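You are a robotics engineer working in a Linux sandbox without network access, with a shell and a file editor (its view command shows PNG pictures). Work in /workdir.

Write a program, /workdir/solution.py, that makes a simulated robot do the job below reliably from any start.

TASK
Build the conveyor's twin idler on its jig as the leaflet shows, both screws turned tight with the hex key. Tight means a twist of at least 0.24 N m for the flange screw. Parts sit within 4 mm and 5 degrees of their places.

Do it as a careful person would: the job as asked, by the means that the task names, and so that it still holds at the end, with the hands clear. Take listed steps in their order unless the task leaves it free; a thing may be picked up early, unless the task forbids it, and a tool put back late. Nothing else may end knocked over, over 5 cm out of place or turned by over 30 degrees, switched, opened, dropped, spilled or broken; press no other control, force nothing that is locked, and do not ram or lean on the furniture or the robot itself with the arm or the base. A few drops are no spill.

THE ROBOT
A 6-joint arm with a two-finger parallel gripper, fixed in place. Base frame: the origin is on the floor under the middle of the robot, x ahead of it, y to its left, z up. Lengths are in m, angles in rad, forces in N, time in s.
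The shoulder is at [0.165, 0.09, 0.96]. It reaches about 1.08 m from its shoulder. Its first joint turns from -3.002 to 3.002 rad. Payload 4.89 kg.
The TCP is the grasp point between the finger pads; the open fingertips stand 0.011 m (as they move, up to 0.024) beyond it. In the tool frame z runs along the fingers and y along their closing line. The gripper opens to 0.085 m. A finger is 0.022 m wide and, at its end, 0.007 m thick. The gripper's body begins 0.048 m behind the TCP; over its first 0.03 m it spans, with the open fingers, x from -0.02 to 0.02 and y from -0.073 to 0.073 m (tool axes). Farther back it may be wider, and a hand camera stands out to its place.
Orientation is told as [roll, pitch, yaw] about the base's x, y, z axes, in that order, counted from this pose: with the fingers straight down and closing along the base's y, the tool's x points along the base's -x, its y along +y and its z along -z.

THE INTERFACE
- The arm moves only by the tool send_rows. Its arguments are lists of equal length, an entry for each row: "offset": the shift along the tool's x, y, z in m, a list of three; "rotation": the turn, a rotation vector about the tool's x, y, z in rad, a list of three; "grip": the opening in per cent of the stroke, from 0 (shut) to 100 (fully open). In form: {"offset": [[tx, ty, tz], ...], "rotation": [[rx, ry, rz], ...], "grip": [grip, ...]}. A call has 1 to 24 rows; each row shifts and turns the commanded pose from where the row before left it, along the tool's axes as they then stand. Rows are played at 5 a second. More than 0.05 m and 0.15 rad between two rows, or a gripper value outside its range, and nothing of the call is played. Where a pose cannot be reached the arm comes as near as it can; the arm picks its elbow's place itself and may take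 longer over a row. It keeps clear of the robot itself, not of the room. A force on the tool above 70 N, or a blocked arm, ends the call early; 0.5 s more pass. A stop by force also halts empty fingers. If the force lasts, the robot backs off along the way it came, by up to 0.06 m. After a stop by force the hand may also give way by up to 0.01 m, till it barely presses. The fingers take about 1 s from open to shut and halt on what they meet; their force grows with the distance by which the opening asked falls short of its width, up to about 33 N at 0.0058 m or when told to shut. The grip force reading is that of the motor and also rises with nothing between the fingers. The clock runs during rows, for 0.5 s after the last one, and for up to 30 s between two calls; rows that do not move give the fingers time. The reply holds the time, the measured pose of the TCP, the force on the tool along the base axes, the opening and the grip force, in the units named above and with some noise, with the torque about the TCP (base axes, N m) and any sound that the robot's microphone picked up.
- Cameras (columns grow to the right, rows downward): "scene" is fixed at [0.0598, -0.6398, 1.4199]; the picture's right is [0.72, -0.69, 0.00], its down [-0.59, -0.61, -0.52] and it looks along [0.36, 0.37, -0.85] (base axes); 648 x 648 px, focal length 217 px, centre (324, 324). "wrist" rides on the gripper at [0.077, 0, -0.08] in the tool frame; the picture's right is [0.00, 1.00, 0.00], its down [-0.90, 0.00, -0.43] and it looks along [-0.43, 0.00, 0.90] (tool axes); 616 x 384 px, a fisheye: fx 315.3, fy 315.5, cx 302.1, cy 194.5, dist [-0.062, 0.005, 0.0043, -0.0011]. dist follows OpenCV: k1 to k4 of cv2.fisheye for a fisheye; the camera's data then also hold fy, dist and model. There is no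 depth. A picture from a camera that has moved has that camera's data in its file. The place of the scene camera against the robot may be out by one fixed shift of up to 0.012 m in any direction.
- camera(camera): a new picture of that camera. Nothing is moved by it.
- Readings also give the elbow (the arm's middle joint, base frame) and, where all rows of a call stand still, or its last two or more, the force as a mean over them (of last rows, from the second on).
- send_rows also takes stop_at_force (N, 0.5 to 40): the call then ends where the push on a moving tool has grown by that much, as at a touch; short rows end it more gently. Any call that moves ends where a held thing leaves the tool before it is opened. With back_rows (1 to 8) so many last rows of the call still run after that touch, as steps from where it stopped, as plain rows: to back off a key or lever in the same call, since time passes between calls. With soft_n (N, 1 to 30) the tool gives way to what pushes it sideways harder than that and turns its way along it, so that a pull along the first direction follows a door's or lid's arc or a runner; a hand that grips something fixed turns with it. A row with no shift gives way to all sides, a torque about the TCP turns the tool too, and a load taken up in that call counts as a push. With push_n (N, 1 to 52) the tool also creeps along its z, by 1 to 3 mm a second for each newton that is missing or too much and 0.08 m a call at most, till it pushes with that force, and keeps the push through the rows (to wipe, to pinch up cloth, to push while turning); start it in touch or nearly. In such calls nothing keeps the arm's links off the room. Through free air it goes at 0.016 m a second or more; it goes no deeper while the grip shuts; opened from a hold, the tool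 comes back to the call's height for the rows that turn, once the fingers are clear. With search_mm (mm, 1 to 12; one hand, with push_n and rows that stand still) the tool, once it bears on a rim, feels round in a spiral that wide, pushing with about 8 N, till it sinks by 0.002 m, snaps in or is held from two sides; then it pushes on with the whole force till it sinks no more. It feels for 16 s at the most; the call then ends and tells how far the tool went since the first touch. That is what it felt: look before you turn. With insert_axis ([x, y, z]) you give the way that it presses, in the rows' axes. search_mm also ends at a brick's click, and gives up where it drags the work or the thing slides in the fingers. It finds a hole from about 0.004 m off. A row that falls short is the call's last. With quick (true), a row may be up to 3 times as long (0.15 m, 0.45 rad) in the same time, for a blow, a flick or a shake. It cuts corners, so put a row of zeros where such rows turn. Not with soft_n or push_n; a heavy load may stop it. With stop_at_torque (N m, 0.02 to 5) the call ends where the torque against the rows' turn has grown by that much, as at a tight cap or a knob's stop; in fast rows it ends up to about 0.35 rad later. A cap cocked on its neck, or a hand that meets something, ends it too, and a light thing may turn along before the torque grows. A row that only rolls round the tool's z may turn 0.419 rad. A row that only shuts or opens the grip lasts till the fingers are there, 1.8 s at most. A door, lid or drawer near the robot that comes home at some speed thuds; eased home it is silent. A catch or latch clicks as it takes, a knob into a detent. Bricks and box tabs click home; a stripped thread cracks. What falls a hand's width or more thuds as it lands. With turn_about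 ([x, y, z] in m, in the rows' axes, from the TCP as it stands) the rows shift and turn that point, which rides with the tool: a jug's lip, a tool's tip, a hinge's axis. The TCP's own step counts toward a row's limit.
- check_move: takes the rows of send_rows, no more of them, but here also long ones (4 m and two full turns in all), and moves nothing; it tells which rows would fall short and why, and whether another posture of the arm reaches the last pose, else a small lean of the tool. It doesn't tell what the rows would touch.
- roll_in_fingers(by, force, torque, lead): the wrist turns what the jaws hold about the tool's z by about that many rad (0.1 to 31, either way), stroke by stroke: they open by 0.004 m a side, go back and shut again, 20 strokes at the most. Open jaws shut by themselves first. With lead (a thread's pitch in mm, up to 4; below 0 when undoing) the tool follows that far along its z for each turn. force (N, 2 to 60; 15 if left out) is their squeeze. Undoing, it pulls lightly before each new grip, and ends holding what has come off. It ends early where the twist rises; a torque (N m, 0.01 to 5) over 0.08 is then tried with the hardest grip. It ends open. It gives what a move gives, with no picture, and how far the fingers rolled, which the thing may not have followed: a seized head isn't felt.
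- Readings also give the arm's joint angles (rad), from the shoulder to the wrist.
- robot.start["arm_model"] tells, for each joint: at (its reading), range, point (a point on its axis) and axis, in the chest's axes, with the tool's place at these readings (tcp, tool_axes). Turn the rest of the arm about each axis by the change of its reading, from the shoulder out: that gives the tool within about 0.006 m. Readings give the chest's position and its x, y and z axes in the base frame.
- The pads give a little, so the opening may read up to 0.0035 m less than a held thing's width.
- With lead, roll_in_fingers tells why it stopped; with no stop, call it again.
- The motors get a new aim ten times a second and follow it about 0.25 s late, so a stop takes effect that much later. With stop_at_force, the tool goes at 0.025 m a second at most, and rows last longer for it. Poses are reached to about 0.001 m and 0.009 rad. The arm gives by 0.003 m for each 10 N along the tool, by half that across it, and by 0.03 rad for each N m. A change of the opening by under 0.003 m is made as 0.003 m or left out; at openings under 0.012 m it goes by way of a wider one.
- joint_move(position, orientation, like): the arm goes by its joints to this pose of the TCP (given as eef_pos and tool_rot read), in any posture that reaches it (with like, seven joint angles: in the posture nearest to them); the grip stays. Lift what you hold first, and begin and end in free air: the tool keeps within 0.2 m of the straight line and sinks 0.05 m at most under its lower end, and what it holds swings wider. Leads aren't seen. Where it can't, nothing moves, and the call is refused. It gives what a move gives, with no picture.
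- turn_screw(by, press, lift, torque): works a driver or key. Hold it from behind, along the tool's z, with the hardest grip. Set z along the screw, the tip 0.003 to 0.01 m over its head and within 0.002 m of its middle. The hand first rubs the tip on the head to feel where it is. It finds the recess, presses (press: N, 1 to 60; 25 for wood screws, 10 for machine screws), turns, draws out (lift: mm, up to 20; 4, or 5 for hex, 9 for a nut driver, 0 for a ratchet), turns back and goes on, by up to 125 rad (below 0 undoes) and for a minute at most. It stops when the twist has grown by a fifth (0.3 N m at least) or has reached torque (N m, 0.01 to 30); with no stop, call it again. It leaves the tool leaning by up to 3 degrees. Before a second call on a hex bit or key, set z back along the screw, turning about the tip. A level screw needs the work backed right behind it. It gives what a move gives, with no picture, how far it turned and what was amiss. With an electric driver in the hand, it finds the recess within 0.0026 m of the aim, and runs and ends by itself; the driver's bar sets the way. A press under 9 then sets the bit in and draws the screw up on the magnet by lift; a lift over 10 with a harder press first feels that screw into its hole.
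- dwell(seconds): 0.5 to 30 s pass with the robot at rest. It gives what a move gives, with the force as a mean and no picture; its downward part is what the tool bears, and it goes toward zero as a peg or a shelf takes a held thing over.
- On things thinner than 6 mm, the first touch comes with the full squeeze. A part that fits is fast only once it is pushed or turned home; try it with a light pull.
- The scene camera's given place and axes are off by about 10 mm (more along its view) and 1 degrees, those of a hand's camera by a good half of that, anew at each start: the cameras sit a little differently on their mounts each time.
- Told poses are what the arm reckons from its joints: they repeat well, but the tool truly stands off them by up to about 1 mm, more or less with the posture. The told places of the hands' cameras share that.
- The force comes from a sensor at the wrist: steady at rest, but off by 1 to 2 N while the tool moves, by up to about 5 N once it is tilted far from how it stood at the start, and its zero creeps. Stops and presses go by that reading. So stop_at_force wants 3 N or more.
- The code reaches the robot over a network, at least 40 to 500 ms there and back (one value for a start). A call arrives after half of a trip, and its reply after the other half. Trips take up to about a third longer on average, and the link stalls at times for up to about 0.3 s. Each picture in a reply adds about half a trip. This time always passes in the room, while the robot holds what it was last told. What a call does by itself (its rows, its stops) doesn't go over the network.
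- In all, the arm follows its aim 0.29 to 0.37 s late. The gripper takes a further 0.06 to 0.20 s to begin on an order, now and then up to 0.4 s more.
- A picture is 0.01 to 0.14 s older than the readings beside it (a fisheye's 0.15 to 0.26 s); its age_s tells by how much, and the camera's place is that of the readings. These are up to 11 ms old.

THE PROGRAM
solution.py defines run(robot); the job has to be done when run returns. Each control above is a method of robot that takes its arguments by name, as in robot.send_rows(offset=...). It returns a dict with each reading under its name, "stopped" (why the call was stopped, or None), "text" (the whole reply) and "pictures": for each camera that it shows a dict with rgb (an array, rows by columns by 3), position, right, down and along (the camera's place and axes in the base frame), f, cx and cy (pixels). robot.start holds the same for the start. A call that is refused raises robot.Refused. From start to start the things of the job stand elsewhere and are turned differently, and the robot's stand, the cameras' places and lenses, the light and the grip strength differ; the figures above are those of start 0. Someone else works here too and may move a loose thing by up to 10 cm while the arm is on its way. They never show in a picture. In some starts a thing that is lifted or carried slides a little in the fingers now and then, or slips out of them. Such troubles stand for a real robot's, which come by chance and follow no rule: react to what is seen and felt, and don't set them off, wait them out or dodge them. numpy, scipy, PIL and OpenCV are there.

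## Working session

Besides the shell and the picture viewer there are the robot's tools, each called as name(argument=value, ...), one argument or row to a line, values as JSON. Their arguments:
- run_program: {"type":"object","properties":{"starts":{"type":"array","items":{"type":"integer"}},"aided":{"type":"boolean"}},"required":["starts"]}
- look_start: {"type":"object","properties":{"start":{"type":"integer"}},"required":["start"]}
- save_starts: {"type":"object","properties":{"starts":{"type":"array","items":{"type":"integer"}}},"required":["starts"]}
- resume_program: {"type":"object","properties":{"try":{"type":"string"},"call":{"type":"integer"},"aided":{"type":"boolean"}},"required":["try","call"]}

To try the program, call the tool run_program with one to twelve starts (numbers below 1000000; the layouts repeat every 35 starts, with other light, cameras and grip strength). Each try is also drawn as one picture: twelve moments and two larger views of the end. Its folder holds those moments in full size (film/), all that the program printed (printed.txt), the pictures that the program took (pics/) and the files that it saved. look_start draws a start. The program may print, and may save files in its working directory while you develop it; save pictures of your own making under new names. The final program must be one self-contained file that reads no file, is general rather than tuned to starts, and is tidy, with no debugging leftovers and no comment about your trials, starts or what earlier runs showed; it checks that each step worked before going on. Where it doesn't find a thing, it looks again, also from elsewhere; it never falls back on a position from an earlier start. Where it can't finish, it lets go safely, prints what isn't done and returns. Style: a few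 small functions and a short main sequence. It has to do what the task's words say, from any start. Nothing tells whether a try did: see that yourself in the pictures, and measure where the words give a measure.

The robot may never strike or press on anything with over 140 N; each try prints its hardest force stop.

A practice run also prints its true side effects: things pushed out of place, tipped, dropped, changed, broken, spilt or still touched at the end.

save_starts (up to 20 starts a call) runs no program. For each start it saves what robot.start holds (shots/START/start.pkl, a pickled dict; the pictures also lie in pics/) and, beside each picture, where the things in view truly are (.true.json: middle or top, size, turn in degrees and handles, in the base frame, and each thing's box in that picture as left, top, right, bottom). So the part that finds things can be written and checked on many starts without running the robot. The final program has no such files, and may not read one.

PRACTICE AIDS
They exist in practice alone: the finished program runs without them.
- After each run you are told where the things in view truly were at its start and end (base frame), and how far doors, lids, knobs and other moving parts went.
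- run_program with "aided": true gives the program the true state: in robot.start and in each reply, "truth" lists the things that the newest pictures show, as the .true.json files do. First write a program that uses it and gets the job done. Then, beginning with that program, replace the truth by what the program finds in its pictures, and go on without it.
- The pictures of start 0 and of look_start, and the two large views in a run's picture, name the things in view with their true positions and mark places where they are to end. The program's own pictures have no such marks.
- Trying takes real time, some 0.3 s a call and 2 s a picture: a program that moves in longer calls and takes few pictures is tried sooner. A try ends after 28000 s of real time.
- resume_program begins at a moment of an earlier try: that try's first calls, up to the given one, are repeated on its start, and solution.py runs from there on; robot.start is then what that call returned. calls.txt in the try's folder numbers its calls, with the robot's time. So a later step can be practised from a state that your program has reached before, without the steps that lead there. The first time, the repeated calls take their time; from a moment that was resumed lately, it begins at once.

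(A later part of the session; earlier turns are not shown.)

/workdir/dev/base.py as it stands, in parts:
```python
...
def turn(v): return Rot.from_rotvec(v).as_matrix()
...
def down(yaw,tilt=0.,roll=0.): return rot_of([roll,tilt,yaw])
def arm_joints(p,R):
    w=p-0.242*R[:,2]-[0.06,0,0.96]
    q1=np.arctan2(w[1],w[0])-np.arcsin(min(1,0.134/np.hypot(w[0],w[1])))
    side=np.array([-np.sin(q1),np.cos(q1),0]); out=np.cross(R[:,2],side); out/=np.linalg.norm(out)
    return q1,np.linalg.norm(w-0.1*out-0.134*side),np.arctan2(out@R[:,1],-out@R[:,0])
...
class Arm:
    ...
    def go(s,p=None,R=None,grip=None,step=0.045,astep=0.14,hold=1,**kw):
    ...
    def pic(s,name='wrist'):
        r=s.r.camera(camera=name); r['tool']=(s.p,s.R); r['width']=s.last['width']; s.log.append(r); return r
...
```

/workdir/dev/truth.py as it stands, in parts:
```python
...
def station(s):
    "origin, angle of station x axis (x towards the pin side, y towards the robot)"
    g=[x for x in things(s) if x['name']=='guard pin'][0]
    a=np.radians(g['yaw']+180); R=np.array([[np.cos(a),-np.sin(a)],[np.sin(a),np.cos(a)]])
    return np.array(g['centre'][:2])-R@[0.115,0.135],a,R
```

```bash
cd /workdir && cat dev/x1.py dev/x2.py dev/x3.py dev/calib0.py dev/truth.py dev/wire.py
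```

```text
import numpy as np, pickle
from scipy.spatial.transform import Rotation as Rot
DOWN=np.diag([-1.,1.,-1.]); UP=np.array([0,0,1.])
def turn(v): return Rot.from_rotvec(v).as_matrix()
def wrap(a): return (a+np.pi)%(2*np.pi)-np.pi
def rot_of(rpy): return Rot.from_euler('xyz',rpy).as_matrix()@DOWN
def rpy_of(R): return Rot.from_matrix(R@DOWN).as_euler('xyz')
def down(yaw,tilt=0.,roll=0.): return rot_of([roll,tilt,yaw])
def arm_joints(p,R):
    w=p-0.242*R[:,2]-[0.06,0,0.96]
    q1=np.arctan2(w[1],w[0])-np.arcsin(min(1,0.134/np.hypot(w[0],w[1])))
    side=np.array([-np.sin(q1),np.cos(q1),0]); out=np.cross(R[:,2],side); out/=np.linalg.norm(out)
    return q1,np.linalg.norm(w-0.1*out-0.134*side),np.arctan2(out@R[:,1],-out@R[:,0])
def split(p,R):
    axis=np.cross(-UP,R[:,2]); s=np.linalg.norm(axis)
    lean=axis/(s+1e-12)*np.arctan2(s,-R[2,2])
    F=turn(-lean)@R@DOWN; yaw=np.arctan2(F[1,0],F[0,0])
    q1,_,q7=arm_joints(p,R)
    return q1-q7+wrap(yaw-q1+q7),lean
class Arm:
    def __init__(s,robot):
        s.r=robot; s.grip=100.; s.log=[]; s.note(robot.start)
    def note(s,r):
        s.last=r; s.p=np.array(r['eef_pos'],float); s.R=rot_of(r['tool_rot']); return r
    def go(s,p=None,R=None,grip=None,step=0.045,astep=0.14,hold=1,**kw):
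        p=s.p if p is None else np.array(p,float); R=s.R if R is None else R
        if grip is not None: s.grip=grip
        assert arm_joints(p,R)[1]<0.815 and abs(arm_joints(p,R)[2])<2.9,arm_joints(p,R)
        y0,l0=split(s.p,s.R); y1,l1=split(p,R)
        n=int(max(1,np.ceil(np.linalg.norm(p-s.p)/step),np.ceil(np.hypot(y1-y0,np.linalg.norm(l1-l0))/astep)))
        off=[];rot=[];Rc=s.R
        for i in range(1,n+1):
            Rn=turn(l0+(l1-l0)*i/n)@down(y0+(y1-y0)*i/n)
            off.append((Rc.T@(p-s.p)/n).tolist()); rot.append(Rot.from_matrix(Rc.T@Rn).as_rotvec().tolist()); Rc=Rn
        off+=[[0,0,0]]*hold; rot+=[[0,0,0]]*hold
        for k in range(0,len(off),24):
            s.note(s.r.send_rows(offset=off[k:k+24],rotation=rot[k:k+24],grip=[s.grip]*len(off[k:k+24]),**kw))
            if s.last['stopped']: break
        print('go',np.round(p,4),'err',np.round(1000*(s.p-p),1),np.round(Rot.from_matrix(s.R@R.T).as_rotvec(),3),s.last['wrist_force'],s.last['width'],(s.last['stopped'] or '')[:60])
        if s.last['stopped'] and not kw: raise RuntimeError('hit')
        return s.last
    def pic(s,name='wrist'):
        r=s.r.camera(camera=name); r['tool']=(s.p,s.R); r['width']=s.last['width']; s.log.append(r); return r
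    def look(s,cam,yaw,tilt):
        R=down(yaw,tilt); s.go(np.array(cam)-R@np.array([0.077,0,-0.08]),R,hold=2); return s.pic()
    def aim(s,target,dist,yaw,tilt):
        along=down(yaw,tilt)@np.array([-0.4308,0,0.9024])
        return s.look(np.array(target)-along*dist,yaw,tilt)
def run(robot):
    a=Arm(robot)
    try: work(a,robot)
    finally: pickle.dump(a.log,open('log.pkl','wb'))
O=np.array([0.325,-0.537,0.72]); Y=-np.pi/2
def show(a,name):
    r=a.pic()
    for t in r.get('truth',[]):
        if np.linalg.norm(np.array(t['centre'][:2])-a.p[:2])<0.06: print('   truth',t)
def pick(a,c,yaw,w):
    a.go([a.p[0],a.p[1],0.90]); a.go([c[0],c[1],0.90],down(yaw),grip=(w+0.014)/0.085*100)
    a.go([c[0],c[1],0.78]); show(a,'pre'); a.go([c[0],c[1],c[2]+0.0245]); a.go(grip=0,hold=0); print(a.last['text'])
    a.go([c[0],c[1],0.90]); show(a,'held')
def probe(a,d,f=5):
    p=a.p.copy(); a.go(p+d,step=0.0005,stop_at_force=f,hold=0); r=a.note(a.r.dwell(seconds=0.5)); print('PROBE',d,np.round((a.p-O)*1000,1),r['mean force'],r['torque']); a.go(p)
def work(a,robot):
    a.go([0.3,-0.5,1.0],down(Y))
    pick(a,[0.329,-0.414,0.72],np.radians(-89),0.024)
    a.go(O+[0,0,0.18],down(0)); a.go(O+[0,0,0.147]); show(a,'over')
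    a.go(O+[0,0,0.12],step=0.002,stop_at_force=6,hold=0); print(a.last['text']); show(a,'in')
    if not a.last['stopped']:
        for d in ([1,0,0],[-1,0,0],[0,1,0],[0,-1,0]): probe(a,np.array(d)*0.004)
        a.go(O+[0,0,0.04],step=0.004,stop_at_force=8,hold=0); print(a.last['text']); show(a,'low'); a.pic('scene')
        a.go(grip=42,hold=0); print(a.last['text'])
        a.go(O+[0,0,0.18]); show(a,'left')
        pick(a,[0.582,-0.393,0.72],Y,0.035)
        S=O+[0.0365,0,0]
        a.go(S+[0,0,0.18],down(-np.pi/4-np.pi/2)); a.go(S+[0,0,0.147]); show(a,'over')
        a.go(S+[0,0,0.12],step=0.002,stop_at_force=6,hold=0); print(a.last['text']); show(a,'in')
        if not a.last['stopped']:
            for d in ([1,0,0],[-1,0,0],[0,1,0],[0,-1,0]): probe(a,np.array(d)*0.004)
            a.go(S+[0,0,0.04],step=0.004,stop_at_force=8,hold=0); print(a.last['text']); show(a,'low'); a.pic('scene')
            a.go(grip=52,hold=0); print(a.last['text'])
            a.go(S+[0,0,0.18]); show(a,'left')
import numpy as np, pickle
from scipy.spatial.transform import Rotation as Rot
DOWN=np.diag([-1.,1.,-1.]); UP=np.array([0,0,1.])
def turn(v): return Rot.from_rotvec(v).as_matrix()
def wrap(a): return (a+np.pi)%(2*np.pi)-np.pi
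def rot_of(rpy): return Rot.from_euler('xyz',rpy).as_matrix()@DOWN
def rpy_of(R): return Rot.from_matrix(R@DOWN).as_euler('xyz')
def down(yaw,tilt=0.,roll=0.): return rot_of([roll,tilt,yaw])
def arm_joints(p,R):
    w=p-0.242*R[:,2]-[0.06,0,0.96]
    q1=np.arctan2(w[1],w[0])-np.arcsin(min(1,0.134/np.hypot(w[0],w[1])))
    side=np.array([-np.sin(q1),np.cos(q1),0]); out=np.cross(R[:,2],side); out/=np.linalg.norm(out)
    return q1,np.linalg.norm(w-0.1*out-0.134*side),np.arctan2(out@R[:,1],-out@R[:,0])
def split(p,R):
    axis=np.cross(-UP,R[:,2]); s=np.linalg.norm(axis)
    lean=axis/(s+1e-12)*np.arctan2(s,-R[2,2])
    F=turn(-lean)@R@DOWN; yaw=np.arctan2(F[1,0],F[0,0])
    q1,_,q7=arm_joints(p,R)
    return q1-q7+wrap(yaw-q1+q7),lean
class Arm:
    def __init__(s,robot):
        s.r=robot; s.grip=100.; s.log=[]; s.note(robot.start)
    def note(s,r):
        s.last=r; s.p=np.array(r['eef_pos'],float); s.R=rot_of(r['tool_rot']); return r
    def go(s,p=None,R=None,grip=None,step=0.045,astep=0.14,hold=1,**kw):
        p=s.p if p is None else np.array(p,float); R=s.R if R is None else R
        if grip is not None: s.grip=grip
        assert arm_joints(p,R)[1]<0.815 and abs(arm_joints(p,R)[2])<2.9,arm_joints(p,R)
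        y0,l0=split(s.p,s.R); y1,l1=split(p,R)
        n=int(max(1,np.ceil(np.linalg.norm(p-s.p)/step),np.ceil(np.hypot(y1-y0,np.linalg.norm(l1-l0))/astep)))
        off=[];rot=[];Rc=s.R
        for i in range(1,n+1):
            Rn=turn(l0+(l1-l0)*i/n)@down(y0+(y1-y0)*i/n)
            off.append((Rc.T@(p-s.p)/n).tolist()); rot.append(Rot.from_matrix(Rc.T@Rn).as_rotvec().tolist()); Rc=Rn
        off+=[[0,0,0]]*hold; rot+=[[0,0,0]]*hold
        for k in range(0,len(off),24):
            s.note(s.r.send_rows(offset=off[k:k+24],rotation=rot[k:k+24],grip=[s.grip]*len(off[k:k+24]),**kw))
            if s.last['stopped']: break
        print('go',np.round(p,4),'err',np.round(1000*(s.p-p),1),np.round(Rot.from_matrix(s.R@R.T).as_rotvec(),3),s.last['wrist_force'],s.last['width'],(s.last['stopped'] or '')[:60])
        if s.last['stopped'] and not kw: raise RuntimeError('hit')
        return s.last
    def pic(s,name='wrist'):
        r=s.r.camera(camera=name); r['tool']=(s.p,s.R); r['width']=s.last['width']; s.log.append(r); return r
    def look(s,cam,yaw,tilt):
        R=down(yaw,tilt); s.go(np.array(cam)-R@np.array([0.077,0,-0.08]),R,hold=2); return s.pic()
    def aim(s,target,dist,yaw,tilt):
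        along=down(yaw,tilt)@np.array([-0.4308,0,0.9024])
        return s.look(np.array(target)-along*dist,yaw,tilt)
def run(robot):
    a=Arm(robot)
    try: work(a,robot)
    finally: pickle.dump(a.log,open('log.pkl','wb'))
O=np.array([0.325,-0.5375,0.72]); Y=-np.pi/2
def show(a,name):
    r=a.pic()
    for t in r.get('truth',[]):
        if np.linalg.norm(np.array(t['centre'][:2])-a.p[:2])<0.03: print('   truth',name,t)
def brief(r):
    print('   |',' | '.join(l for l in r['text'].split('\n') if not l.startswith(('chest','elbow','joint'))), [k for k in r if k not in ('text',)])
def work(a,robot):
    a.go([0.3,-0.5,1.0],down(Y))
    c=O+[-0.14,0.12,0]
    a.go(c+[0,0,0.18],grip=33); a.go(c+[0,0,0.09]); show(a,'pre')
    a.go(c+[0,0,0.04],step=0.002,stop_at_force=4,hold=0); print('holder top',a.p[2]-0.0235)
    a.go(c+[0,0,0.061]); a.go(grip=0,hold=0); brief(a.last)
    a.go(c+[0,0,0.18]); show(a,'held')
    S=O+[-0.036,0,0]
    a.go(S+[0,0,0.18]); a.go(S+[0,0,0.157]); show(a,'over')
    a.go(S+[0,0,0.13],step=0.001,stop_at_force=5,hold=0); brief(a.last); show(a,'in')
    r=a.note(robot.roll_in_fingers(by=6.3,force=15,torque=0.05,lead=1.25)); brief(r); show(a,'rolled')
    a.grip=33
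    a.go(S+[0,0,0.20],down(Y)); show(a,'left')
    K=O+[-0.23,0.12,0]
    a.go(K+[0,0,0.2],grip=40); a.go(K+[0,0,0.16]); show(a,'key')
    a.go(K+[0,0,0.108]); a.go(grip=0,hold=0); brief(a.last)
    a.go(K+[0,0,0.26]); show(a,'key held')
    a.go(S+[0,0,0.26]); a.go(S+[0,0,0.108-0.004+0.115+0.02+0.004]); show(a,'key over')
    r=a.note(robot.turn_screw(by=60,press=10,lift=5,torque=0.5)); brief(r); show(a,'turned')
import numpy as np, pickle
from scipy.spatial.transform import Rotation as Rot
DOWN=np.diag([-1.,1.,-1.]); UP=np.array([0,0,1.])
def turn(v): return Rot.from_rotvec(v).as_matrix()
def wrap(a): return (a+np.pi)%(2*np.pi)-np.pi
def rot_of(rpy): return Rot.from_euler('xyz',rpy).as_matrix()@DOWN
def rpy_of(R): return Rot.from_matrix(R@DOWN).as_euler('xyz')
def down(yaw,tilt=0.,roll=0.): return rot_of([roll,tilt,yaw])
def arm_joints(p,R):
    w=p-0.242*R[:,2]-[0.06,0,0.96]
    q1=np.arctan2(w[1],w[0])-np.arcsin(min(1,0.134/np.hypot(w[0],w[1])))
    side=np.array([-np.sin(q1),np.cos(q1),0]); out=np.cross(R[:,2],side); out/=np.linalg.norm(out)
    return q1,np.linalg.norm(w-0.1*out-0.134*side),np.arctan2(out@R[:,1],-out@R[:,0])
def split(p,R):
    axis=np.cross(-UP,R[:,2]); s=np.linalg.norm(axis)
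    lean=axis/(s+1e-12)*np.arctan2(s,-R[2,2])
    F=turn(-lean)@R@DOWN; yaw=np.arctan2(F[1,0],F[0,0])
    q1,_,q7=arm_joints(p,R)
    return q1-q7+wrap(yaw-q1+q7),lean
class Arm:
    def __init__(s,robot):
        s.r=robot; s.grip=100.; s.log=[]; s.note(robot.start)
    def note(s,r):
        s.last=r; s.p=np.array(r['eef_pos'],float); s.R=rot_of(r['tool_rot']); return r
    def go(s,p=None,R=None,grip=None,step=0.045,astep=0.14,hold=1,**kw):
        p=s.p if p is None else np.array(p,float); R=s.R if R is None else R
        if grip is not None: s.grip=grip
        assert arm_joints(p,R)[1]<0.815 and abs(arm_joints(p,R)[2])<2.9,arm_joints(p,R)
        y0,l0=split(s.p,s.R); y1,l1=split(p,R)
        n=int(max(1,np.ceil(np.linalg.norm(p-s.p)/step),np.ceil(np.hypot(y1-y0,np.linalg.norm(l1-l0))/astep)))
        off=[];rot=[];Rc=s.R
        for i in range(1,n+1):
            Rn=turn(l0+(l1-l0)*i/n)@down(y0+(y1-y0)*i/n)
            off.append((Rc.T@(p-s.p)/n).tolist()); rot.append(Rot.from_matrix(Rc.T@Rn).as_rotvec().tolist()); Rc=Rn
        off+=[[0,0,0]]*hold; rot+=[[0,0,0]]*hold
        for k in range(0,len(off),24):
            s.note(s.r.send_rows(offset=off[k:k+24],rotation=rot[k:k+24],grip=[s.grip]*len(off[k:k+24]),**kw))
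            if s.last['stopped']: break
        print('go',np.round(p,4),'err',np.round(1000*(s.p-p),1),np.round(Rot.from_matrix(s.R@R.T).as_rotvec(),3),s.last['wrist_force'],s.last['width'],(s.last['stopped'] or '')[:60])
        if s.last['stopped'] and not kw: raise RuntimeError('hit')
        return s.last
    def pic(s,name='wrist'):
        r=s.r.camera(camera=name); r['tool']=(s.p,s.R); r['width']=s.last['width']; s.log.append(r); return r
    def look(s,cam,yaw,tilt):
        R=down(yaw,tilt); s.go(np.array(cam)-R@np.array([0.077,0,-0.08]),R,hold=2); return s.pic()
    def aim(s,target,dist,yaw,tilt):
        along=down(yaw,tilt)@np.array([-0.4308,0,0.9024])
        return s.look(np.array(target)-along*dist,yaw,tilt)
def run(robot):
    a=Arm(robot); a.grip=0
    try: work(a,robot)
    finally: pickle.dump(a.log,open('log.pkl','wb'))
O=np.array([0.325,-0.5375,0.72]); Y=-np.pi/2
def show(a,name):
    r=a.pic()
    for t in r.get('truth',[]):
        if np.linalg.norm(np.array(t['centre'][:2])-a.p[:2])<0.03: print('   truth',name,t['name'],t['centre'],t['yaw'],t['tilt'],t['foot_top_z'])
def brief(r):
    print('   |',' | '.join(l for l in r['text'].split('\n') if not l.startswith(('chest','elbow','joint'))))
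def roll(a,by,step,**kw):
    n=int(np.ceil(abs(by)/step-1e-6))
    r=a.note(a.r.send_rows(offset=[[0,0,0]]*n,rotation=[[0,0,by/n]]*n,grip=[a.grip]*n,**kw)); brief(r); return r
def work(a,robot):
    S=O+[-0.036,0,0]
    a.note(robot.dwell(seconds=0.5))
    q1=arm_joints(a.p,a.R)[0]; y0=q1+2.65
    a.go(S+[0,0,0.243],down(y0))
    a.go(S+[0,0,0.22],step=0.002,stop_at_force=4,hold=0); brief(a.last)
    for i in range(8):
        r=roll(a,5.236,0.403 if i<5 else 0.22,push_n=6,stop_at_torque=0.12)
        if i in (0,4) or r['stopped']: show(a,'turned')
        if r['stopped']: break
        z=a.p[2]
        a.go(a.p+[0,0,0.009],hold=0); roll(a,-5.236,0.403)
        a.go([S[0],S[1],z],down(y0),step=0.002,stop_at_force=5,hold=0)
    roll(a,-0.15,0.1)
    for i in range(22):
        r=a.note(robot.send_rows(offset=[[0,0,0]]*3,rotation=[[0,0,0.04],[0,0,0],[0,0,0]],grip=[0]*3)); print(r['tool_rot'],r['torque'],r['wrist_force'],r['width'],r.get('sound'), r['stopped'])
        if i%5==0: show(a,'t')
import sys; sys.path.insert(0,'/workdir/dev')
from vis import *
from scipy.optimize import least_squares
from scipy.spatial.transform import Rotation as Rot
from scipy.sparse import lil_matrix
def corrected(p,c):
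    A=np.stack([p['right'],p['down'],p['along']],1); B=A@Rot.from_rotvec(c[3:6]).as_matrix()
    q=dict(p); q['position']=p['position']+A@c[:3]; q['right'],q['down'],q['along']=B.T
    if len(c)>6: q['f']=p['f']*(1+c[6]); q['fy']=p['fy']*(1+c[6]); q['cx']=p['cx']+c[7]*1000; q['cy']=p['cy']+c[8]*1000;
    return q
def rays(p,uv):
    K=np.array([[p['f'],0,p['cx']],[0,p['fy'],p['cy']],[0,0,1]])
    n=cv2.fisheye.undistortPoints(np.asarray(uv,float).reshape(-1,1,2),K,np.array(p['dist'],float))[:,0]
    d=n[:,:1]*p['right']+n[:,1:]*p['down']+p['along']
    return d/np.linalg.norm(d,axis=1,keepdims=True)
def valid(uv):
    u,v=uv[...,0],uv[...,1]
    return (u>6)&(u<610)&(v>6)&(v<378)&(np.hypot(u-302,v-194)<315)&~((v>238)&((abs(u-302)>92)))
def calibrate(P,O,nc=6,c0=None):
    res=0.0007; b=(O[0]-0.33,O[0]+0.33,O[1]-0.2,O[1]+0.2); z=0.726
    c=np.zeros(nc) if c0 is None else c0
    for it in range(2):
        Q=[corrected(p,c) for p in P]
        G=[]
        for q in Q:
            g=cv2.cvtColor(ortho(q,*b,z,res),cv2.COLOR_RGB2GRAY).astype(np.float32)
            g=np.log(g+20); g=g-cv2.GaussianBlur(g,(0,0),10); G.append(np.clip(128+g*130,0,255).astype(np.uint8))
        w=lambda t:np.c_[b[0]+t[:,0]*res,b[3]-t[:,1]*res,np.full(len(t),z)]
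        obs=[];n=0
        for i in range(0,len(P),2):
            t=cv2.goodFeaturesToTrack(G[i],150,0.03,12,blockSize=7)[:,0]
            t=t[valid(project(Q[i],w(t)))]
            tr=[[(i,u)] for u in project(Q[i],w(t))]
            for j in range(len(P)):
                if j==i: continue
                t2,st,e=cv2.calcOpticalFlowPyrLK(G[i],G[j],t,None,winSize=(19,19),maxLevel=3 if it==0 else 1)
                t3,st2,e2=cv2.calcOpticalFlowPyrLK(G[j],G[i],t2,None,winSize=(19,19),maxLevel=3 if it==0 else 1)
                uv=project(Q[j],w(t2))
                ok=(st[:,0]>0)&(st2[:,0]>0)&(np.linalg.norm(t3-t,axis=1)<0.5)&valid(uv)&(e[:,0]<14)
                for k in np.flatnonzero(ok): tr[k].append((j,uv[k]))
            obs+=[x for x in tr if len(x)>=4]
        pi=np.array([k for k,x in enumerate(obs) for _ in x]); vi=np.array([o[0] for x in obs for o in x]); UV=np.array([o[1] for x in obs for o in x])
        W=np.ones(len(pi))
        def resid(c,W):
            C=np.zeros((len(pi),3));D=C.copy()
            for j,p in enumerate(P):
                q=corrected(p,c); m=vi==j
                if m.any(): C[m]=q['position']; D[m]=rays(q,UV[m])
            M=np.eye(3)-D[:,:,None]*D[:,None]; A=np.zeros((len(obs),3,3)); B=np.zeros((len(obs),3))
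            np.add.at(A,pi,M*W[:,None,None]); np.add.at(B,pi,np.einsum('nij,nj->ni',M,C)*W[:,None])
            X=np.linalg.solve(A+1e-9*np.eye(3),B[...,None])[...,0]
            e=np.einsum('nij,nj->ni',M,X[pi]-C)/np.linalg.norm(X[pi]-C,axis=1)[:,None]*315
            return e,X
        for k in range(8):
            e,X=resid(c,W); W=1/(1+(np.linalg.norm(e,axis=1)/max(0.4,3*0.6**k))**2)
            c=least_squares(lambda c:(resid(c,W)[0]*np.sqrt(W)[:,None]).ravel(),c,x_scale=0.005,max_nfev=3).x
        e,X=resid(c,W)
        print(len(obs),len(pi),np.median(np.linalg.norm(e,axis=1)),np.round(c*1000,2),np.percentile(X[:,2],[10,25,50,75,90]).round(4))
    print([np.round(e[vi==j].T@W[vi==j]/W[vi==j].sum(),2).tolist() for j in range(len(P))])
    return c
if __name__=='__main__':
    L=pickle.load(open('/workdir/runs/006_start18/log.pkl','rb'))
    P=[r['pictures']['wrist'] for r in L if 'wrist' in r['pictures']]
    O=[0.325,-0.538]
    c=calibrate(P[:10],O); np.save('/tmp/c18.npy',c)
    calibrate(P[:10],O,9)
    calibrate(P[:6],O)
    calibrate(P[4:10],O)
    calibrate(P[:14],O)
import json,numpy as np
def things(s):
    t=json.load(open(f'/workdir/shots/{s%35}/pics/000_scene.true.json'))['things']
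    return t
def station(s):
    "origin, angle of station x axis (x towards the pin side, y towards the robot)"
    g=[x for x in things(s) if x['name']=='guard pin'][0]
    a=np.radians(g['yaw']+180); R=np.array([[np.cos(a),-np.sin(a)],[np.sin(a),np.cos(a)]])
    return np.array(g['centre'][:2])-R@[0.115,0.135],a,R
import sys; sys.path.insert(0,'/workdir/dev')
from vis import *
def circ(c,r,n=60,ax=(0,0,1)):
    ax=np.array(ax,float); u=np.cross(ax,[0.3,1,0.1]); u/=np.linalg.norm(u); v=np.cross(ax,u)
    t=np.linspace(0,2*np.pi,n)[:,None]; return np.array(c)+r*(np.cos(t)*u+np.sin(t)*v)
def box(x0,x1,y0,y1,z0,z1):
    c=np.array([[x0,y0],[x1,y0],[x1,y1],[x0,y1],[x0,y0]]); L=[]
    for a,b in zip(c,c[1:]):
        for z in (z0,z1): L.append(np.linspace([*a,z],[*b,z],20))
        L.append(np.linspace([*a,z0],[*a,z1],5))
    return L
def cyl(x,y,r,z0,z1): return [circ([x,y,z0],r),circ([x,y,z1],r)]
def draw(q,lines,centre,half,k,col=(255,0,0),dots=True):
    u0,v0=np.round(project(q,centre)).astype(int)-half
    M=np.array([[k,0,-k*u0],[0,k,-k*v0]],float)
    im=cv2.warpAffine(q['rgb'],M,(2*half*k,2*half*k),flags=cv2.INTER_CUBIC)
    for L in lines:
        uv=(project(q,L)-[u0,v0])*k
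        if dots:
            for u in uv:
                if abs(u).max()<5000: cv2.circle(im,(int(round(u[0])),int(round(u[1]))),1,col,-1)
        else: cv2.polylines(im,[np.round(uv*16).astype(np.int32)],False,col,1,cv2.LINE_AA,4)
    return im
def sheet(ims,fn,c=3):
    h=max(i.shape[0] for i in ims); w=max(i.shape[1] for i in ims); r=(len(ims)+c-1)//c; A=np.zeros((h*r,w*c,3),np.uint8)
    for i,x in enumerate(ims): A[i//c*h:i//c*h+x.shape[0],i%c*w:i%c*w+x.shape[1]]=x
    save(fn,A)
```

```bash
cd /workdir && python3 -c "
import json
t=json.load(open('shots/18/pics/000_scene.true.json'))
for k in t:
    if k!='things': print(k,t[k])
for x in t['things']: print(x)
"; ls shots/18/pics; cat shots/18/pics/000_wrist.json; ls runs/006_start18 runs/006_start18/pics; cat runs/011_start18/printed.txt | tail -5
```

```text
time_s 0.0
{'name': 'bearing block', 'centre': [0.329, -0.414, 0.727], 'size': [0.115, 0.041, 0.014], 'yaw': -89.0, 'tilt': 0, 'foot_top_z': [0.72, 0.734], 'box': [380, 281, 405, 319]}
{'name': 'belt pulley', 'centre': [0.582, -0.393, 0.726], 'size': [0.035, 0.035, 0.013], 'yaw': -121.0, 'tilt': 0, 'foot_top_z': [0.72, 0.733], 'box': [462, 266, 476, 278]}
{'name': 'belt pulley', 'centre': [0.65, -0.7, 0.726], 'size': [0.035, 0.035, 0.013], 'yaw': -106.0, 'tilt': 0, 'foot_top_z': [0.72, 0.733], 'box': [535, 358, 551, 372]}
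{'name': 'short spacer', 'centre': [0.344, -0.615, 0.724], 'size': [0.025, 0.023, 0.009], 'yaw': -57.0, 'tilt': 0, 'foot_top_z': [0.72, 0.729], 'box': [419, 361, 429, 371]}
{'name': 'short spacer', 'centre': [0.382, -0.497, 0.73], 'size': [0.025, 0.023, 0.009], 'yaw': 87.0, 'tilt': 0, 'foot_top_z': [0.726, 0.735], 'box': [416, 317, 426, 326]}
{'name': 'belt pulley', 'centre': [0.238, -0.66, 0.726], 'size': [0.035, 0.035, 0.013], 'yaw': -121.0, 'tilt': 0, 'foot_top_z': [0.72, 0.733], 'box': [385, 388, 399, 402]}
{'name': 'belt pulley', 'centre': [0.497, -0.512, 0.732], 'size': [0.035, 0.035, 0.013], 'yaw': -133.0, 'tilt': 0, 'foot_top_z': [0.726, 0.739], 'box': [454, 309, 468, 321]}
{'name': 'long spacer', 'centre': [0.532, -0.674, 0.73], 'size': [0.025, 0.023, 0.02], 'yaw': 95.0, 'tilt': 0, 'foot_top_z': [0.72, 0.74], 'box': [492, 363, 506, 373]}
{'name': 'long spacer', 'centre': [0.417, -0.698, 0.73], 'size': [0.025, 0.023, 0.02], 'yaw': 23.0, 'tilt': 0, 'foot_top_z': [0.72, 0.74], 'box': [457, 384, 470, 394]}
{'name': 'belt pulley', 'centre': [0.642, -0.495, 0.726], 'size': [0.035, 0.035, 0.013], 'yaw': -34.0, 'tilt': 0, 'foot_top_z': [0.72, 0.733], 'box': [496, 291, 511, 304]}
{'name': 'belt pulley', 'centre': [0.245, -0.517, 0.731], 'size': [0.035, 0.035, 0.013], 'yaw': 94.0, 'tilt': 18, 'foot_top_z': [0.719, 0.743], 'box': [370, 334, 383, 347]}
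{'name': 'bearing block', 'centre': [-0.028, -0.629, 0.727], 'size': [0.115, 0.041, 0.014], 'yaw': 15.0, 'tilt': 0, 'foot_top_z': [0.72, 0.734], 'box': [266, 396, 309, 430]}
{'name': 'guard pin', 'centre': [0.44, -0.403, 0.774], 'size': [0.018, 0.018, 0.108], 'yaw': -180.0, 'tilt': 0, 'foot_top_z': [0.72, 0.828], 'box': [428, 267, 444, 285]}
{'name': 'flange screw', 'centre': [0.185, -0.418, 0.754], 'size': [0.021, 0.021, 0.02], 'yaw': -180.0, 'tilt': 0, 'foot_top_z': [0.744, 0.764], 'box': [341, 307, 349, 314]}
{'name': 'flange screw', 'centre': [0.145, -0.418, 0.754], 'size': [0.021, 0.021, 0.02], 'yaw': -180.0, 'tilt': 0, 'foot_top_z': [0.744, 0.764], 'box': [327, 310, 335, 318]}
{'name': 't-handle hex key', 'centre': [0.095, -0.418, 0.776], 'size': [0.07, 0.016, 0.105], 'yaw': -90.0, 'tilt': 0, 'foot_top_z': [0.724, 0.829], 'box': [306, 297, 319, 325]}
000_scene.json
000_scene.png
000_scene.true.json
000_wrist.json
000_wrist.png
000_wrist.true.json
{"position": [-0.0776, -0.4911, 1.1887], "right": [-0.0, 1.0, 0.0024], "down": [0.9029, -0.001, 0.4299], "along": [0.4299, 0.0021, -0.9029], "f": 315.3, "cx": 302.1, "cy": 194.5, "fy": 315.5, "dist": [-0.062, 0.005, 0.0043, -0.0011], "model": "fisheye", "age_s": 0.174}runs/006_start18:
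calls.txt
film
film.png
log.pkl
pics
printed.txt
solution.py

runs/006_start18/pics:
000_scene.json
000_scene.png
000_wrist.json
000_wrist.png
004_wrist.json
004_wrist.png
006_wrist.json
006_wrist.png
009_wrist.json
009_wrist.png
011_wrist.json
011_wrist.png
014_wrist.json
014_wrist.png
016_wrist.json
016_wrist.png
020_wrist.json
020_wrist.png
022_wrist.json
022_wrist.png
025_wrist.json
025_wrist.png
027_wrist.json
027_wrist.png
031_wrist.json
031_wrist.png
033_wrist.json
033_wrist.png
036_wrist.json
036_wrist.png
038_wrist.json
038_wrist.png
043_wrist.json
043_wrist.png
047_wrist.json
047_wrist.png
049_wrist.json
049_wrist.png
051_wrist.json
051_wrist.png
056_wrist.json
056_wrist.png
061_wrist.json
061_wrist.png
066_wrist.json
066_wrist.png
068_wrist.json
068_wrist.png
088_wrist.json
088_wrist.png
089_scene.json
089_scene.png
105_wrist.json
105_wrist.png
106_scene.json
106_scene.png
[0.0, 0.003, 0.058] [-0.11, -0.03, 1.12] [-0.6, 0.7, -3.0] 0.0223 None None
[0.0, 0.005, 0.021] [-0.1, -0.09, 1.19] [-1.1, 0.6, -3.3] 0.0236 None None
   truth t flange screw [0.289, -0.538, 0.833] 178.0 0 [0.823, 0.843]
   truth t t-handle hex key [0.289, -0.538, 0.891] 19.0 0 [0.838, 0.944]
[0.0, 0.005, -0.017] [-0.17, 0.02, 1.28] [-0.6, 1.2, -3.2] 0.0245 None None
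```

View /workdir/start0/pics/000_scene.png

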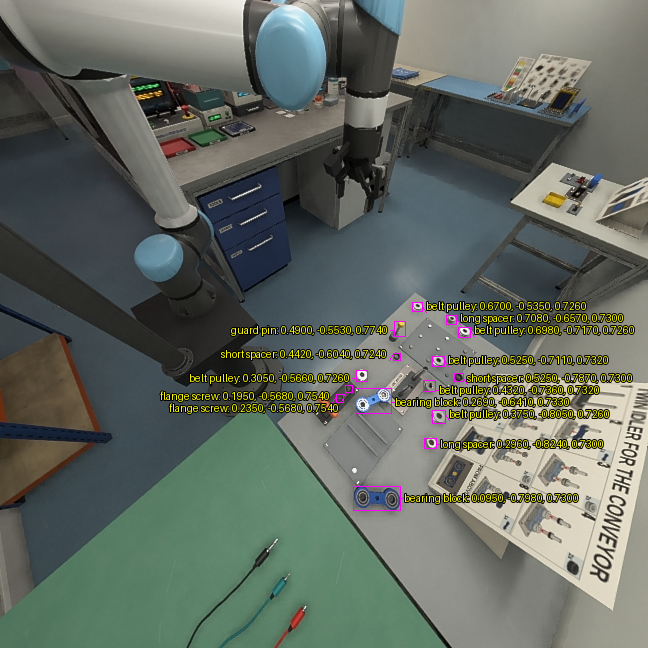

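View /workdir/start0/pics/000_wrist.png

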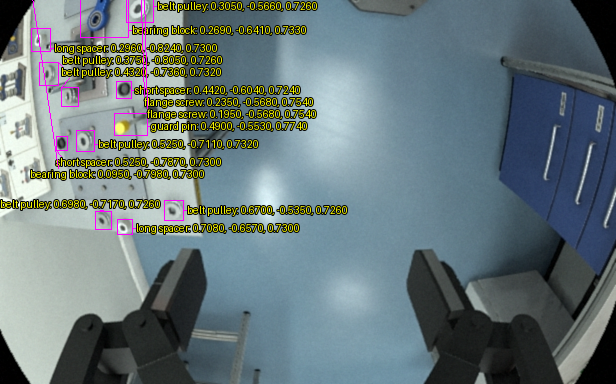

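```bash
cd /workdir
python3 -c "
import sys,pickle; sys.path.insert(0,'dev')
from truth import *
for s in range(35):
    O,a,R=station(s); st=pickle.load(open(f'shots/{s}/start.pkl','rb'))
    p=np.array(st['eef_pos']); 
    base=R.T@(np.array([0.06,0])-O)
    print(s,O.round(3),round(np.degrees(a)),'az',round(np.degrees(np.arctan2(O[1],O[0]-0.06))),'r',np.hypot(O[0]-.06,O[1]).round(2),'base in st',base.round(2),'eef',p.round(2),round(np.degrees(np.arctan2(p[1],p[0]-.06))),st['tool_rot'],st['pictures']['scene']['position'].round(2) if hasattr(st['pictures']['scene']['position'],'round') else '')
"; cat runs/006_start18/solution.py | tail -30
```

```text
0 [ 0.375 -0.688] 0 az -65 r 0.76 base in st [-0.32  0.69] eef [ 0.49 -0.3   1.11] -35 [0.0, 0.0, 0.0] [ 0.06 -0.64  1.42]
1 [ 0.681 -0.151] 45 az -14 r 0.64 base in st [-0.33  0.55] eef [ 0.41 -0.23  1.04] -33 [-0.002, 0.003, -0.003] [0.41 0.48 1.26]
2 [ 0.425 -0.588] 0 az -58 r 0.69 base in st [-0.37  0.59] eef [ 0.41 -0.16  1.07] -24 [0.0, 0.0, 0.0] [ 0.22 -0.49  1.42]
3 [ 0.475 -0.588] 0 az -55 r 0.72 base in st [-0.42  0.59] eef [ 0.11 -0.58  1.03] -85 [0.0, 0.0, 0.0] [ 0.22 -0.51  1.42]
4 [ 0.425 -0.588] 0 az -58 r 0.69 base in st [-0.37  0.59] eef [ 0.49 -0.32  1.1 ] -37 [0.002, 0.0, 0.002] [ 0.4  -0.49  1.41]
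5 [ 0.681 -0.222] 45 az -20 r 0.66 base in st [-0.28  0.6 ] eef [0.64 0.08 1.11] 8 [0.0, 0.0, 0.0] [0.41 0.63 1.26]
6 [ 0.425 -0.638] 0 az -60 r 0.74 base in st [-0.37  0.64] eef [ 0.41 -0.45  1.04] -52 [0.0, 0.0, 0.0] [ 0.23 -0.64  1.42]
7 [ 0.425 -0.638] 0 az -60 r 0.74 base in st [-0.37  0.64] eef [ 0.34 -0.41  1.04] -56 [0.0, -0.002, -0.002] [ 0.06 -0.65  1.42]
8 [ 0.716 -0.115] 45 az -10 r 0.67 base in st [-0.38  0.55] eef [0.62 0.02 1.01] 2 [-0.002, -0.002, 0.002] [ 0.4  -0.63  1.42]
9 [ 0.751 -0.222] 45 az -18 r 0.73 base in st [-0.33  0.65] eef [ 0.54 -0.19  1.05] -22 [0.0, 0.0, 0.0] [0.07 0.64 1.26]
10 [ 0.375 -0.588] 0 az -62 r 0.67 base in st [-0.32  0.59] eef [ 0.45 -0.35  1.03] -42 [-0.002, 0.0, 0.0] [ 0.22 -0.5   1.41]
11 [ 0.716 -0.115] 45 az -10 r 0.67 base in st [-0.38  0.55] eef [ 0.56 -0.08  1.1 ] -9 [0.0, 0.0, 0.0] [0.07 0.49 1.27]
12 [ 0.425 -0.688] 0 az -62 r 0.78 base in st [-0.37  0.69] eef [-0.13 -0.77  1.05] -104 [0.0, 0.0, 0.0] [ 0.05 -0.66  1.42]
13 [ 0.525 -0.588] 0 az -52 r 0.75 base in st [-0.46  0.59] eef [ 0.47 -0.4   1.02] -45 [0.002, 0.0, 0.0] [ 0.23 -0.65  1.25]
14 [ 0.475 -0.638] 0 az -57 r 0.76 base in st [-0.42  0.64] eef [ 0.3  -0.47  1.11] -63 [0.0, 0.0, 0.0] [ 0.06 -0.64  1.41]
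15 [ 0.475 -0.588] 0 az -55 r 0.72 base in st [-0.42  0.59] eef [ 0.41 -0.44  1.07] -52 [0.0, 0.0, 0.002] [0.4  0.47 1.28]
16 [ 0.681 -0.151] 45 az -14 r 0.64 base in st [-0.33  0.55] eef [ 0.33 -0.33  1.03] -51 [0.0, -0.002, -0.004] [0.41 0.48 1.26]
17 [ 0.475 -0.638] 0 az -57 r 0.76 base in st [-0.42  0.64] eef [ 0.39 -0.5   1.09] -56 [0.0, 0.0, 0.0] [ 0.06 -0.65  1.41]
18 [ 0.325 -0.538] 0 az -64 r 0.6 base in st [-0.26  0.54] eef [-0.   -0.49  1.11] -97 [0.0, 0.0, 0.001] [ 0.05 -0.64  1.42]
19 [ 0.375 -0.538] 0 az -60 r 0.62 base in st [-0.32  0.54] eef [ 0.18 -0.49  1.1 ] -76 [-0.002, 0.0, 0.0] [ 0.4  -0.64  1.41]
20 [ 0.475 -0.538] 0 az -52 r 0.68 base in st [-0.42  0.54] eef [ 0.37 -0.43  1.09] -54 [0.0, 0.0, 0.0] [ 0.23 -0.64  1.42]
21 [ 0.375 -0.688] 0 az -65 r 0.76 base in st [-0.32  0.69] eef [ 0.36 -0.31  1.07] -45 [-0.002, 0.0, 0.002] [ 0.23 -0.5   1.42]
22 [ 0.475 -0.638] 0 az -57 r 0.76 base in st [-0.42  0.64] eef [ 0.24 -0.46  1.05] -69 [0.0, 0.0, 0.0] [ 0.06 -0.64  1.26]
23 [ 0.325 -0.638] 0 az -67 r 0.69 base in st [-0.26  0.64] eef [ 0.09 -0.5   1.08] -86 [0.0, 0.0, 0.0] [ 0.39 -0.65  1.41]
24 [ 0.751 -0.292] 45 az -23 r 0.75 base in st [-0.28  0.7 ] eef [0.56 0.02 1.09] 2 [0.0, 0.0, -0.002] [0.07 0.48 1.27]
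25 [ 0.425 -0.688] 0 az -62 r 0.78 base in st [-0.37  0.69] eef [ 0.45 -0.27  1.06] -35 [0.0, 0.0, 0.0] [ 0.06 -0.5   1.41]
26 [ 0.425 -0.638] 0 az -60 r 0.74 base in st [-0.37  0.64] eef [ 0.43 -0.43  1.01] -49 [0.0, 0.0, 0.0] [ 0.07 -0.65  1.26]
27 [ 0.375 -0.638] 0 az -64 r 0.71 base in st [-0.32  0.64] eef [ 0.2  -0.51  1.02] -75 [0.0, 0.0, 0.0] [ 0.06 -0.64  1.41]
28 [ 0.738 -0.075] 90 az -6 r 0.68 base in st [0.07 0.68] eef [0.61 0.03 1.11] 3 [0.0, 0.0, 0.0] [0.4  0.63 1.42]
29 [ 0.375 -0.588] 0 az -62 r 0.67 base in st [-0.32  0.59] eef [ 0.35 -0.4   1.11] -54 [0.0, 0.0, 0.0] [ 0.39 -0.65  1.41]
30 [ 0.539 -0.222] 45 az -25 r 0.53 base in st [-0.18  0.5 ] eef [ 0.47 -0.16  1.04] -22 [-0.002, -0.002, 0.0] [ 0.4  -0.64  1.41]
31 [ 0.425 -0.588] 0 az -58 r 0.69 base in st [-0.37  0.59] eef [ 0.16 -0.41  1.05] -76 [0.0, 0.0, 0.0] [ 0.23 -0.5   1.41]
32 [ 0.425 -0.588] 0 az -58 r 0.69 base in st [-0.37  0.59] eef [ 0.38 -0.43  1.11] -53 [0.0, 0.0, 0.0] [ 0.4  -0.64  1.41]
33 [ 0.325 -0.538] 0 az -64 r 0.6 base in st [-0.26  0.54] eef [ 0.51 -0.28  1.1 ] -32 [0.0, 0.0, 0.0] [ 0.06 -0.5   1.41]
34 [ 0.375 -0.588] 0 az -62 r 0.67 base in st [-0.32  0.59] eef [ 0.31 -0.36  1.11] -54 [0.0, 0.0, 0.0] [ 0.23 -0.65  1.41]
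    a.go(O+[0,0.0,0.95],down(Y))
    a.go(O+[0,0.1,0.95],down(Y,-0.6))
    a.look(O+[0,0.19,0.87],Y,-0.6)
    a.go(O+[0,0.1,0.95],down(Y,0))
    # holder
    a.look(O+[-0.16,0.12,0.98],Y,0.44)
    a.look(O+[-0.14,0.20,0.90],Y,0.0)
    a.look(O+[-0.14,0.20,0.87],Y,0.0)
    a.go(O+[-0.14,0.12,0.95],down(Y,0))
    a.go(O+[-0.14,0.2,0.95],down(Y,-0.7))
    a.look(O+[-0.2,0.32,0.87],Y,-0.7)
    a.go(O+[-0.2,0.22,0.95],down(Y,-0.7))
    a.go(O+[0.115,0.22,0.95],down(Y,-0.7))
    a.look(O+[0.115,0.33,0.87],Y,-0.7)
    a.go(O+[0.115,0.22,0.95],down(Y,-0.7))
    a.go(O+[0.25,0.12,0.95],down(Y,0))
    # pulley
    a.look([0.582,-0.393,0.88],Y,0.44)
    a.look([0.582,-0.33,0.85],Y,0.0)
    # touch table
    a.go([0.56,-0.39,0.90],down(Y))
    a.go([0.52,-0.385,0.90],down(0+np.pi))  if False else None
    a.go([0.52,-0.385,0.90],down(-3.14))
    for g in (80,60,45,30,15,0):
        a.go([0.52,-0.385,0.755],grip=g,hold=5)
        r=a.go([0.52,-0.385,0.72],step=0.002,stop_at_force=4,hold=0)
        r=a.note(robot.dwell(seconds=0.5)); print('TOUCH',g,r['eef_pos'],r['wrist_force'],r['width'])
        a.go([0.52,-0.385,0.755])
        if g in (45,0): a.pic(); a.pic('scene')
    print(r['text'])
```

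```bash
cd /workdir && grep -n "def run" -A28 runs/006_start18/solution.py | head -60; python3 dev/calib0.py 2>&1 | grep -v '^\[\['
```

```text
49:def run(robot):
50-    a=Arm(robot)
51-    try: work(a,robot)
52-    finally: pickle.dump(a.log,open('log.pkl','wb'))
53-def work(a,robot):
54-    O=np.array([0.325,-0.538,0]); Y=-np.pi/2
55-    a.go([0.3,-0.5,1.1],down(Y))
56-    # calibration views
57-    for yaw in (Y,Y+1.2,Y+2.4,Y-1.2,Y-2.2):
58-        for t in (0.44,0.0):
59-            a.aim(O+[0,0.03,0.73],0.33,yaw,t)
60-    # shafts
61-    a.go(O+[0,0,1.0],down(Y))
62-    for dx in (-0.037,0.037):
63-        a.look(O+[dx,0,0.985],Y,0.44)
64-        a.look(O+[dx,0.06,0.955],Y,0.0)
65-    a.go(O+[0,0.0,0.95],down(Y))
66-    a.go(O+[0,0.1,0.95],down(Y,-0.6))
67-    a.look(O+[0,0.19,0.87],Y,-0.6)
68-    a.go(O+[0,0.1,0.95],down(Y,0))
69-    # holder
70-    a.look(O+[-0.16,0.12,0.98],Y,0.44)
71-    a.look(O+[-0.14,0.20,0.90],Y,0.0)
72-    a.look(O+[-0.14,0.20,0.87],Y,0.0)
73-    a.go(O+[-0.14,0.12,0.95],down(Y,0))
74-    a.go(O+[-0.14,0.2,0.95],down(Y,-0.7))
75-    a.look(O+[-0.2,0.32,0.87],Y,-0.7)
76-    a.go(O+[-0.2,0.22,0.95],down(Y,-0.7))
77-    a.go(O+[0.115,0.22,0.95],down(Y,-0.7))
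316 1699 0.20381754759053305 [ 1.79  2.15 16.29  1.03  1.93 -3.38] [0.7259 0.7278 0.7339 0.7407 0.7502]
329 1793 0.20883926586401622 [ 1.67  2.34 15.7   1.57  2.33 -3.91] [0.7238 0.7265 0.7328 0.7386 0.75  ]
316 1699 0.20165752640776877 [ 1.78  2.15 15.65 -0.49  2.47 -3.44  3.23  0.16  0.47] [0.7257 0.7276 0.7339 0.7401 0.7502]
338 1848 0.20523767449494065 [ 1.66  2.31 15.17 -0.25  2.48 -3.91  3.3   0.03  0.53] [0.724  0.7264 0.7324 0.7382 0.7479]
50 218 0.1697396364783646 [ 1.14  2.34 16.47  1.56  3.56 -1.74] [0.7252 0.7262 0.7301 0.7338 0.7379]
55 249 0.17508291144419266 [ 1.15  2.29 13.74  1.36  3.63 -3.7 ] [0.7246 0.7256 0.7264 0.7322 0.7342]
74 334 0.18457995725290893 [ 2.13  2.75  0.17  2.04  1.15 -3.49] [0.7258 0.7269 0.7325 0.7389 0.7394]
82 383 0.19353263160634052 [ 2.11  2.9   5.5   2.69  1.07 -3.55] [0.7254 0.7268 0.7318 0.7379 0.7392]
431 2897 0.22938121604271752 [ 1.43  1.84 -1.48 -0.18  3.26 -7.9 ] [0.7243 0.7263 0.732  0.7372 0.7548]
467 3269 0.2354901468365882 [ 1.45  1.85 -1.56 -0.16  3.2  -7.78] [0.7247 0.7264 0.7313 0.7363 0.7508]
```

View /workdir/runs/006_start18/pics/006_wrist.png

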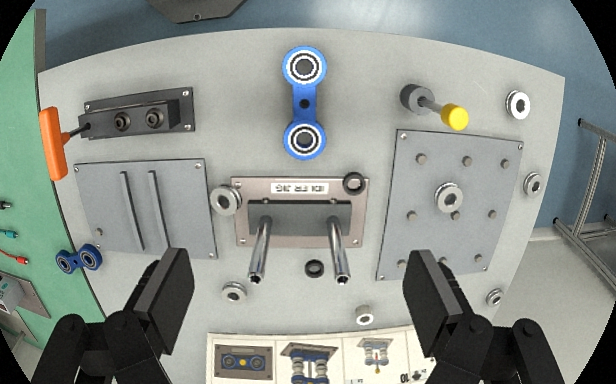

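```bash
cd /workdir && cat > dev/x4_body.py <<'E'
def run(robot):
    a=Arm(robot)
    try: work(a,robot)
    finally: pickle.dump(a.log,open('log.pkl','wb'))
def work(a,robot):
    g=[x for x in robot.start['truth'] if x['name']=='guard pin'][0]
    ang=np.radians(g['yaw']+180); S=turn([0,0,ang]); O=np.array([*g['centre'][:2],0.72])-S@[0.115,0.135,0]
    for az in (np.arctan2(a.p[1],a.p[0]-0.06),np.arctan2(O[1],O[0]-0.06)):
        a.go([0.06+0.5*np.cos(az),0.5*np.sin(az),1.12],down(az),hold=2); a.pic()
    k=0
    for j,y in enumerate((0.12,-0.02,-0.16)):
        for x in (-0.35,-0.19,-0.03,0.13,0.29)[::1-2*(j%2)]:
            t=O+S@[x,y,0]; az=np.arctan2(t[1],t[0]-0.06); k+=1
            side=np.array([np.sin(az),-np.cos(az),0])
            yaw=az+(0.7 if k%2 else -0.7); D=0.22
            for lean in np.arange((-0.25,0,0.3)[j],0.9,0.05):
                R=turn(side*lean)@down(yaw); p=t-R[:,2]*D
                if arm_joints(p,R)[1]<0.80: break
            print(x,y,round(lean,2))
            a.go(p,R,hold=2); a.pic()
E
cat dev/base.py dev/x4_body.py > solution.py
```

```text
(no output)
```

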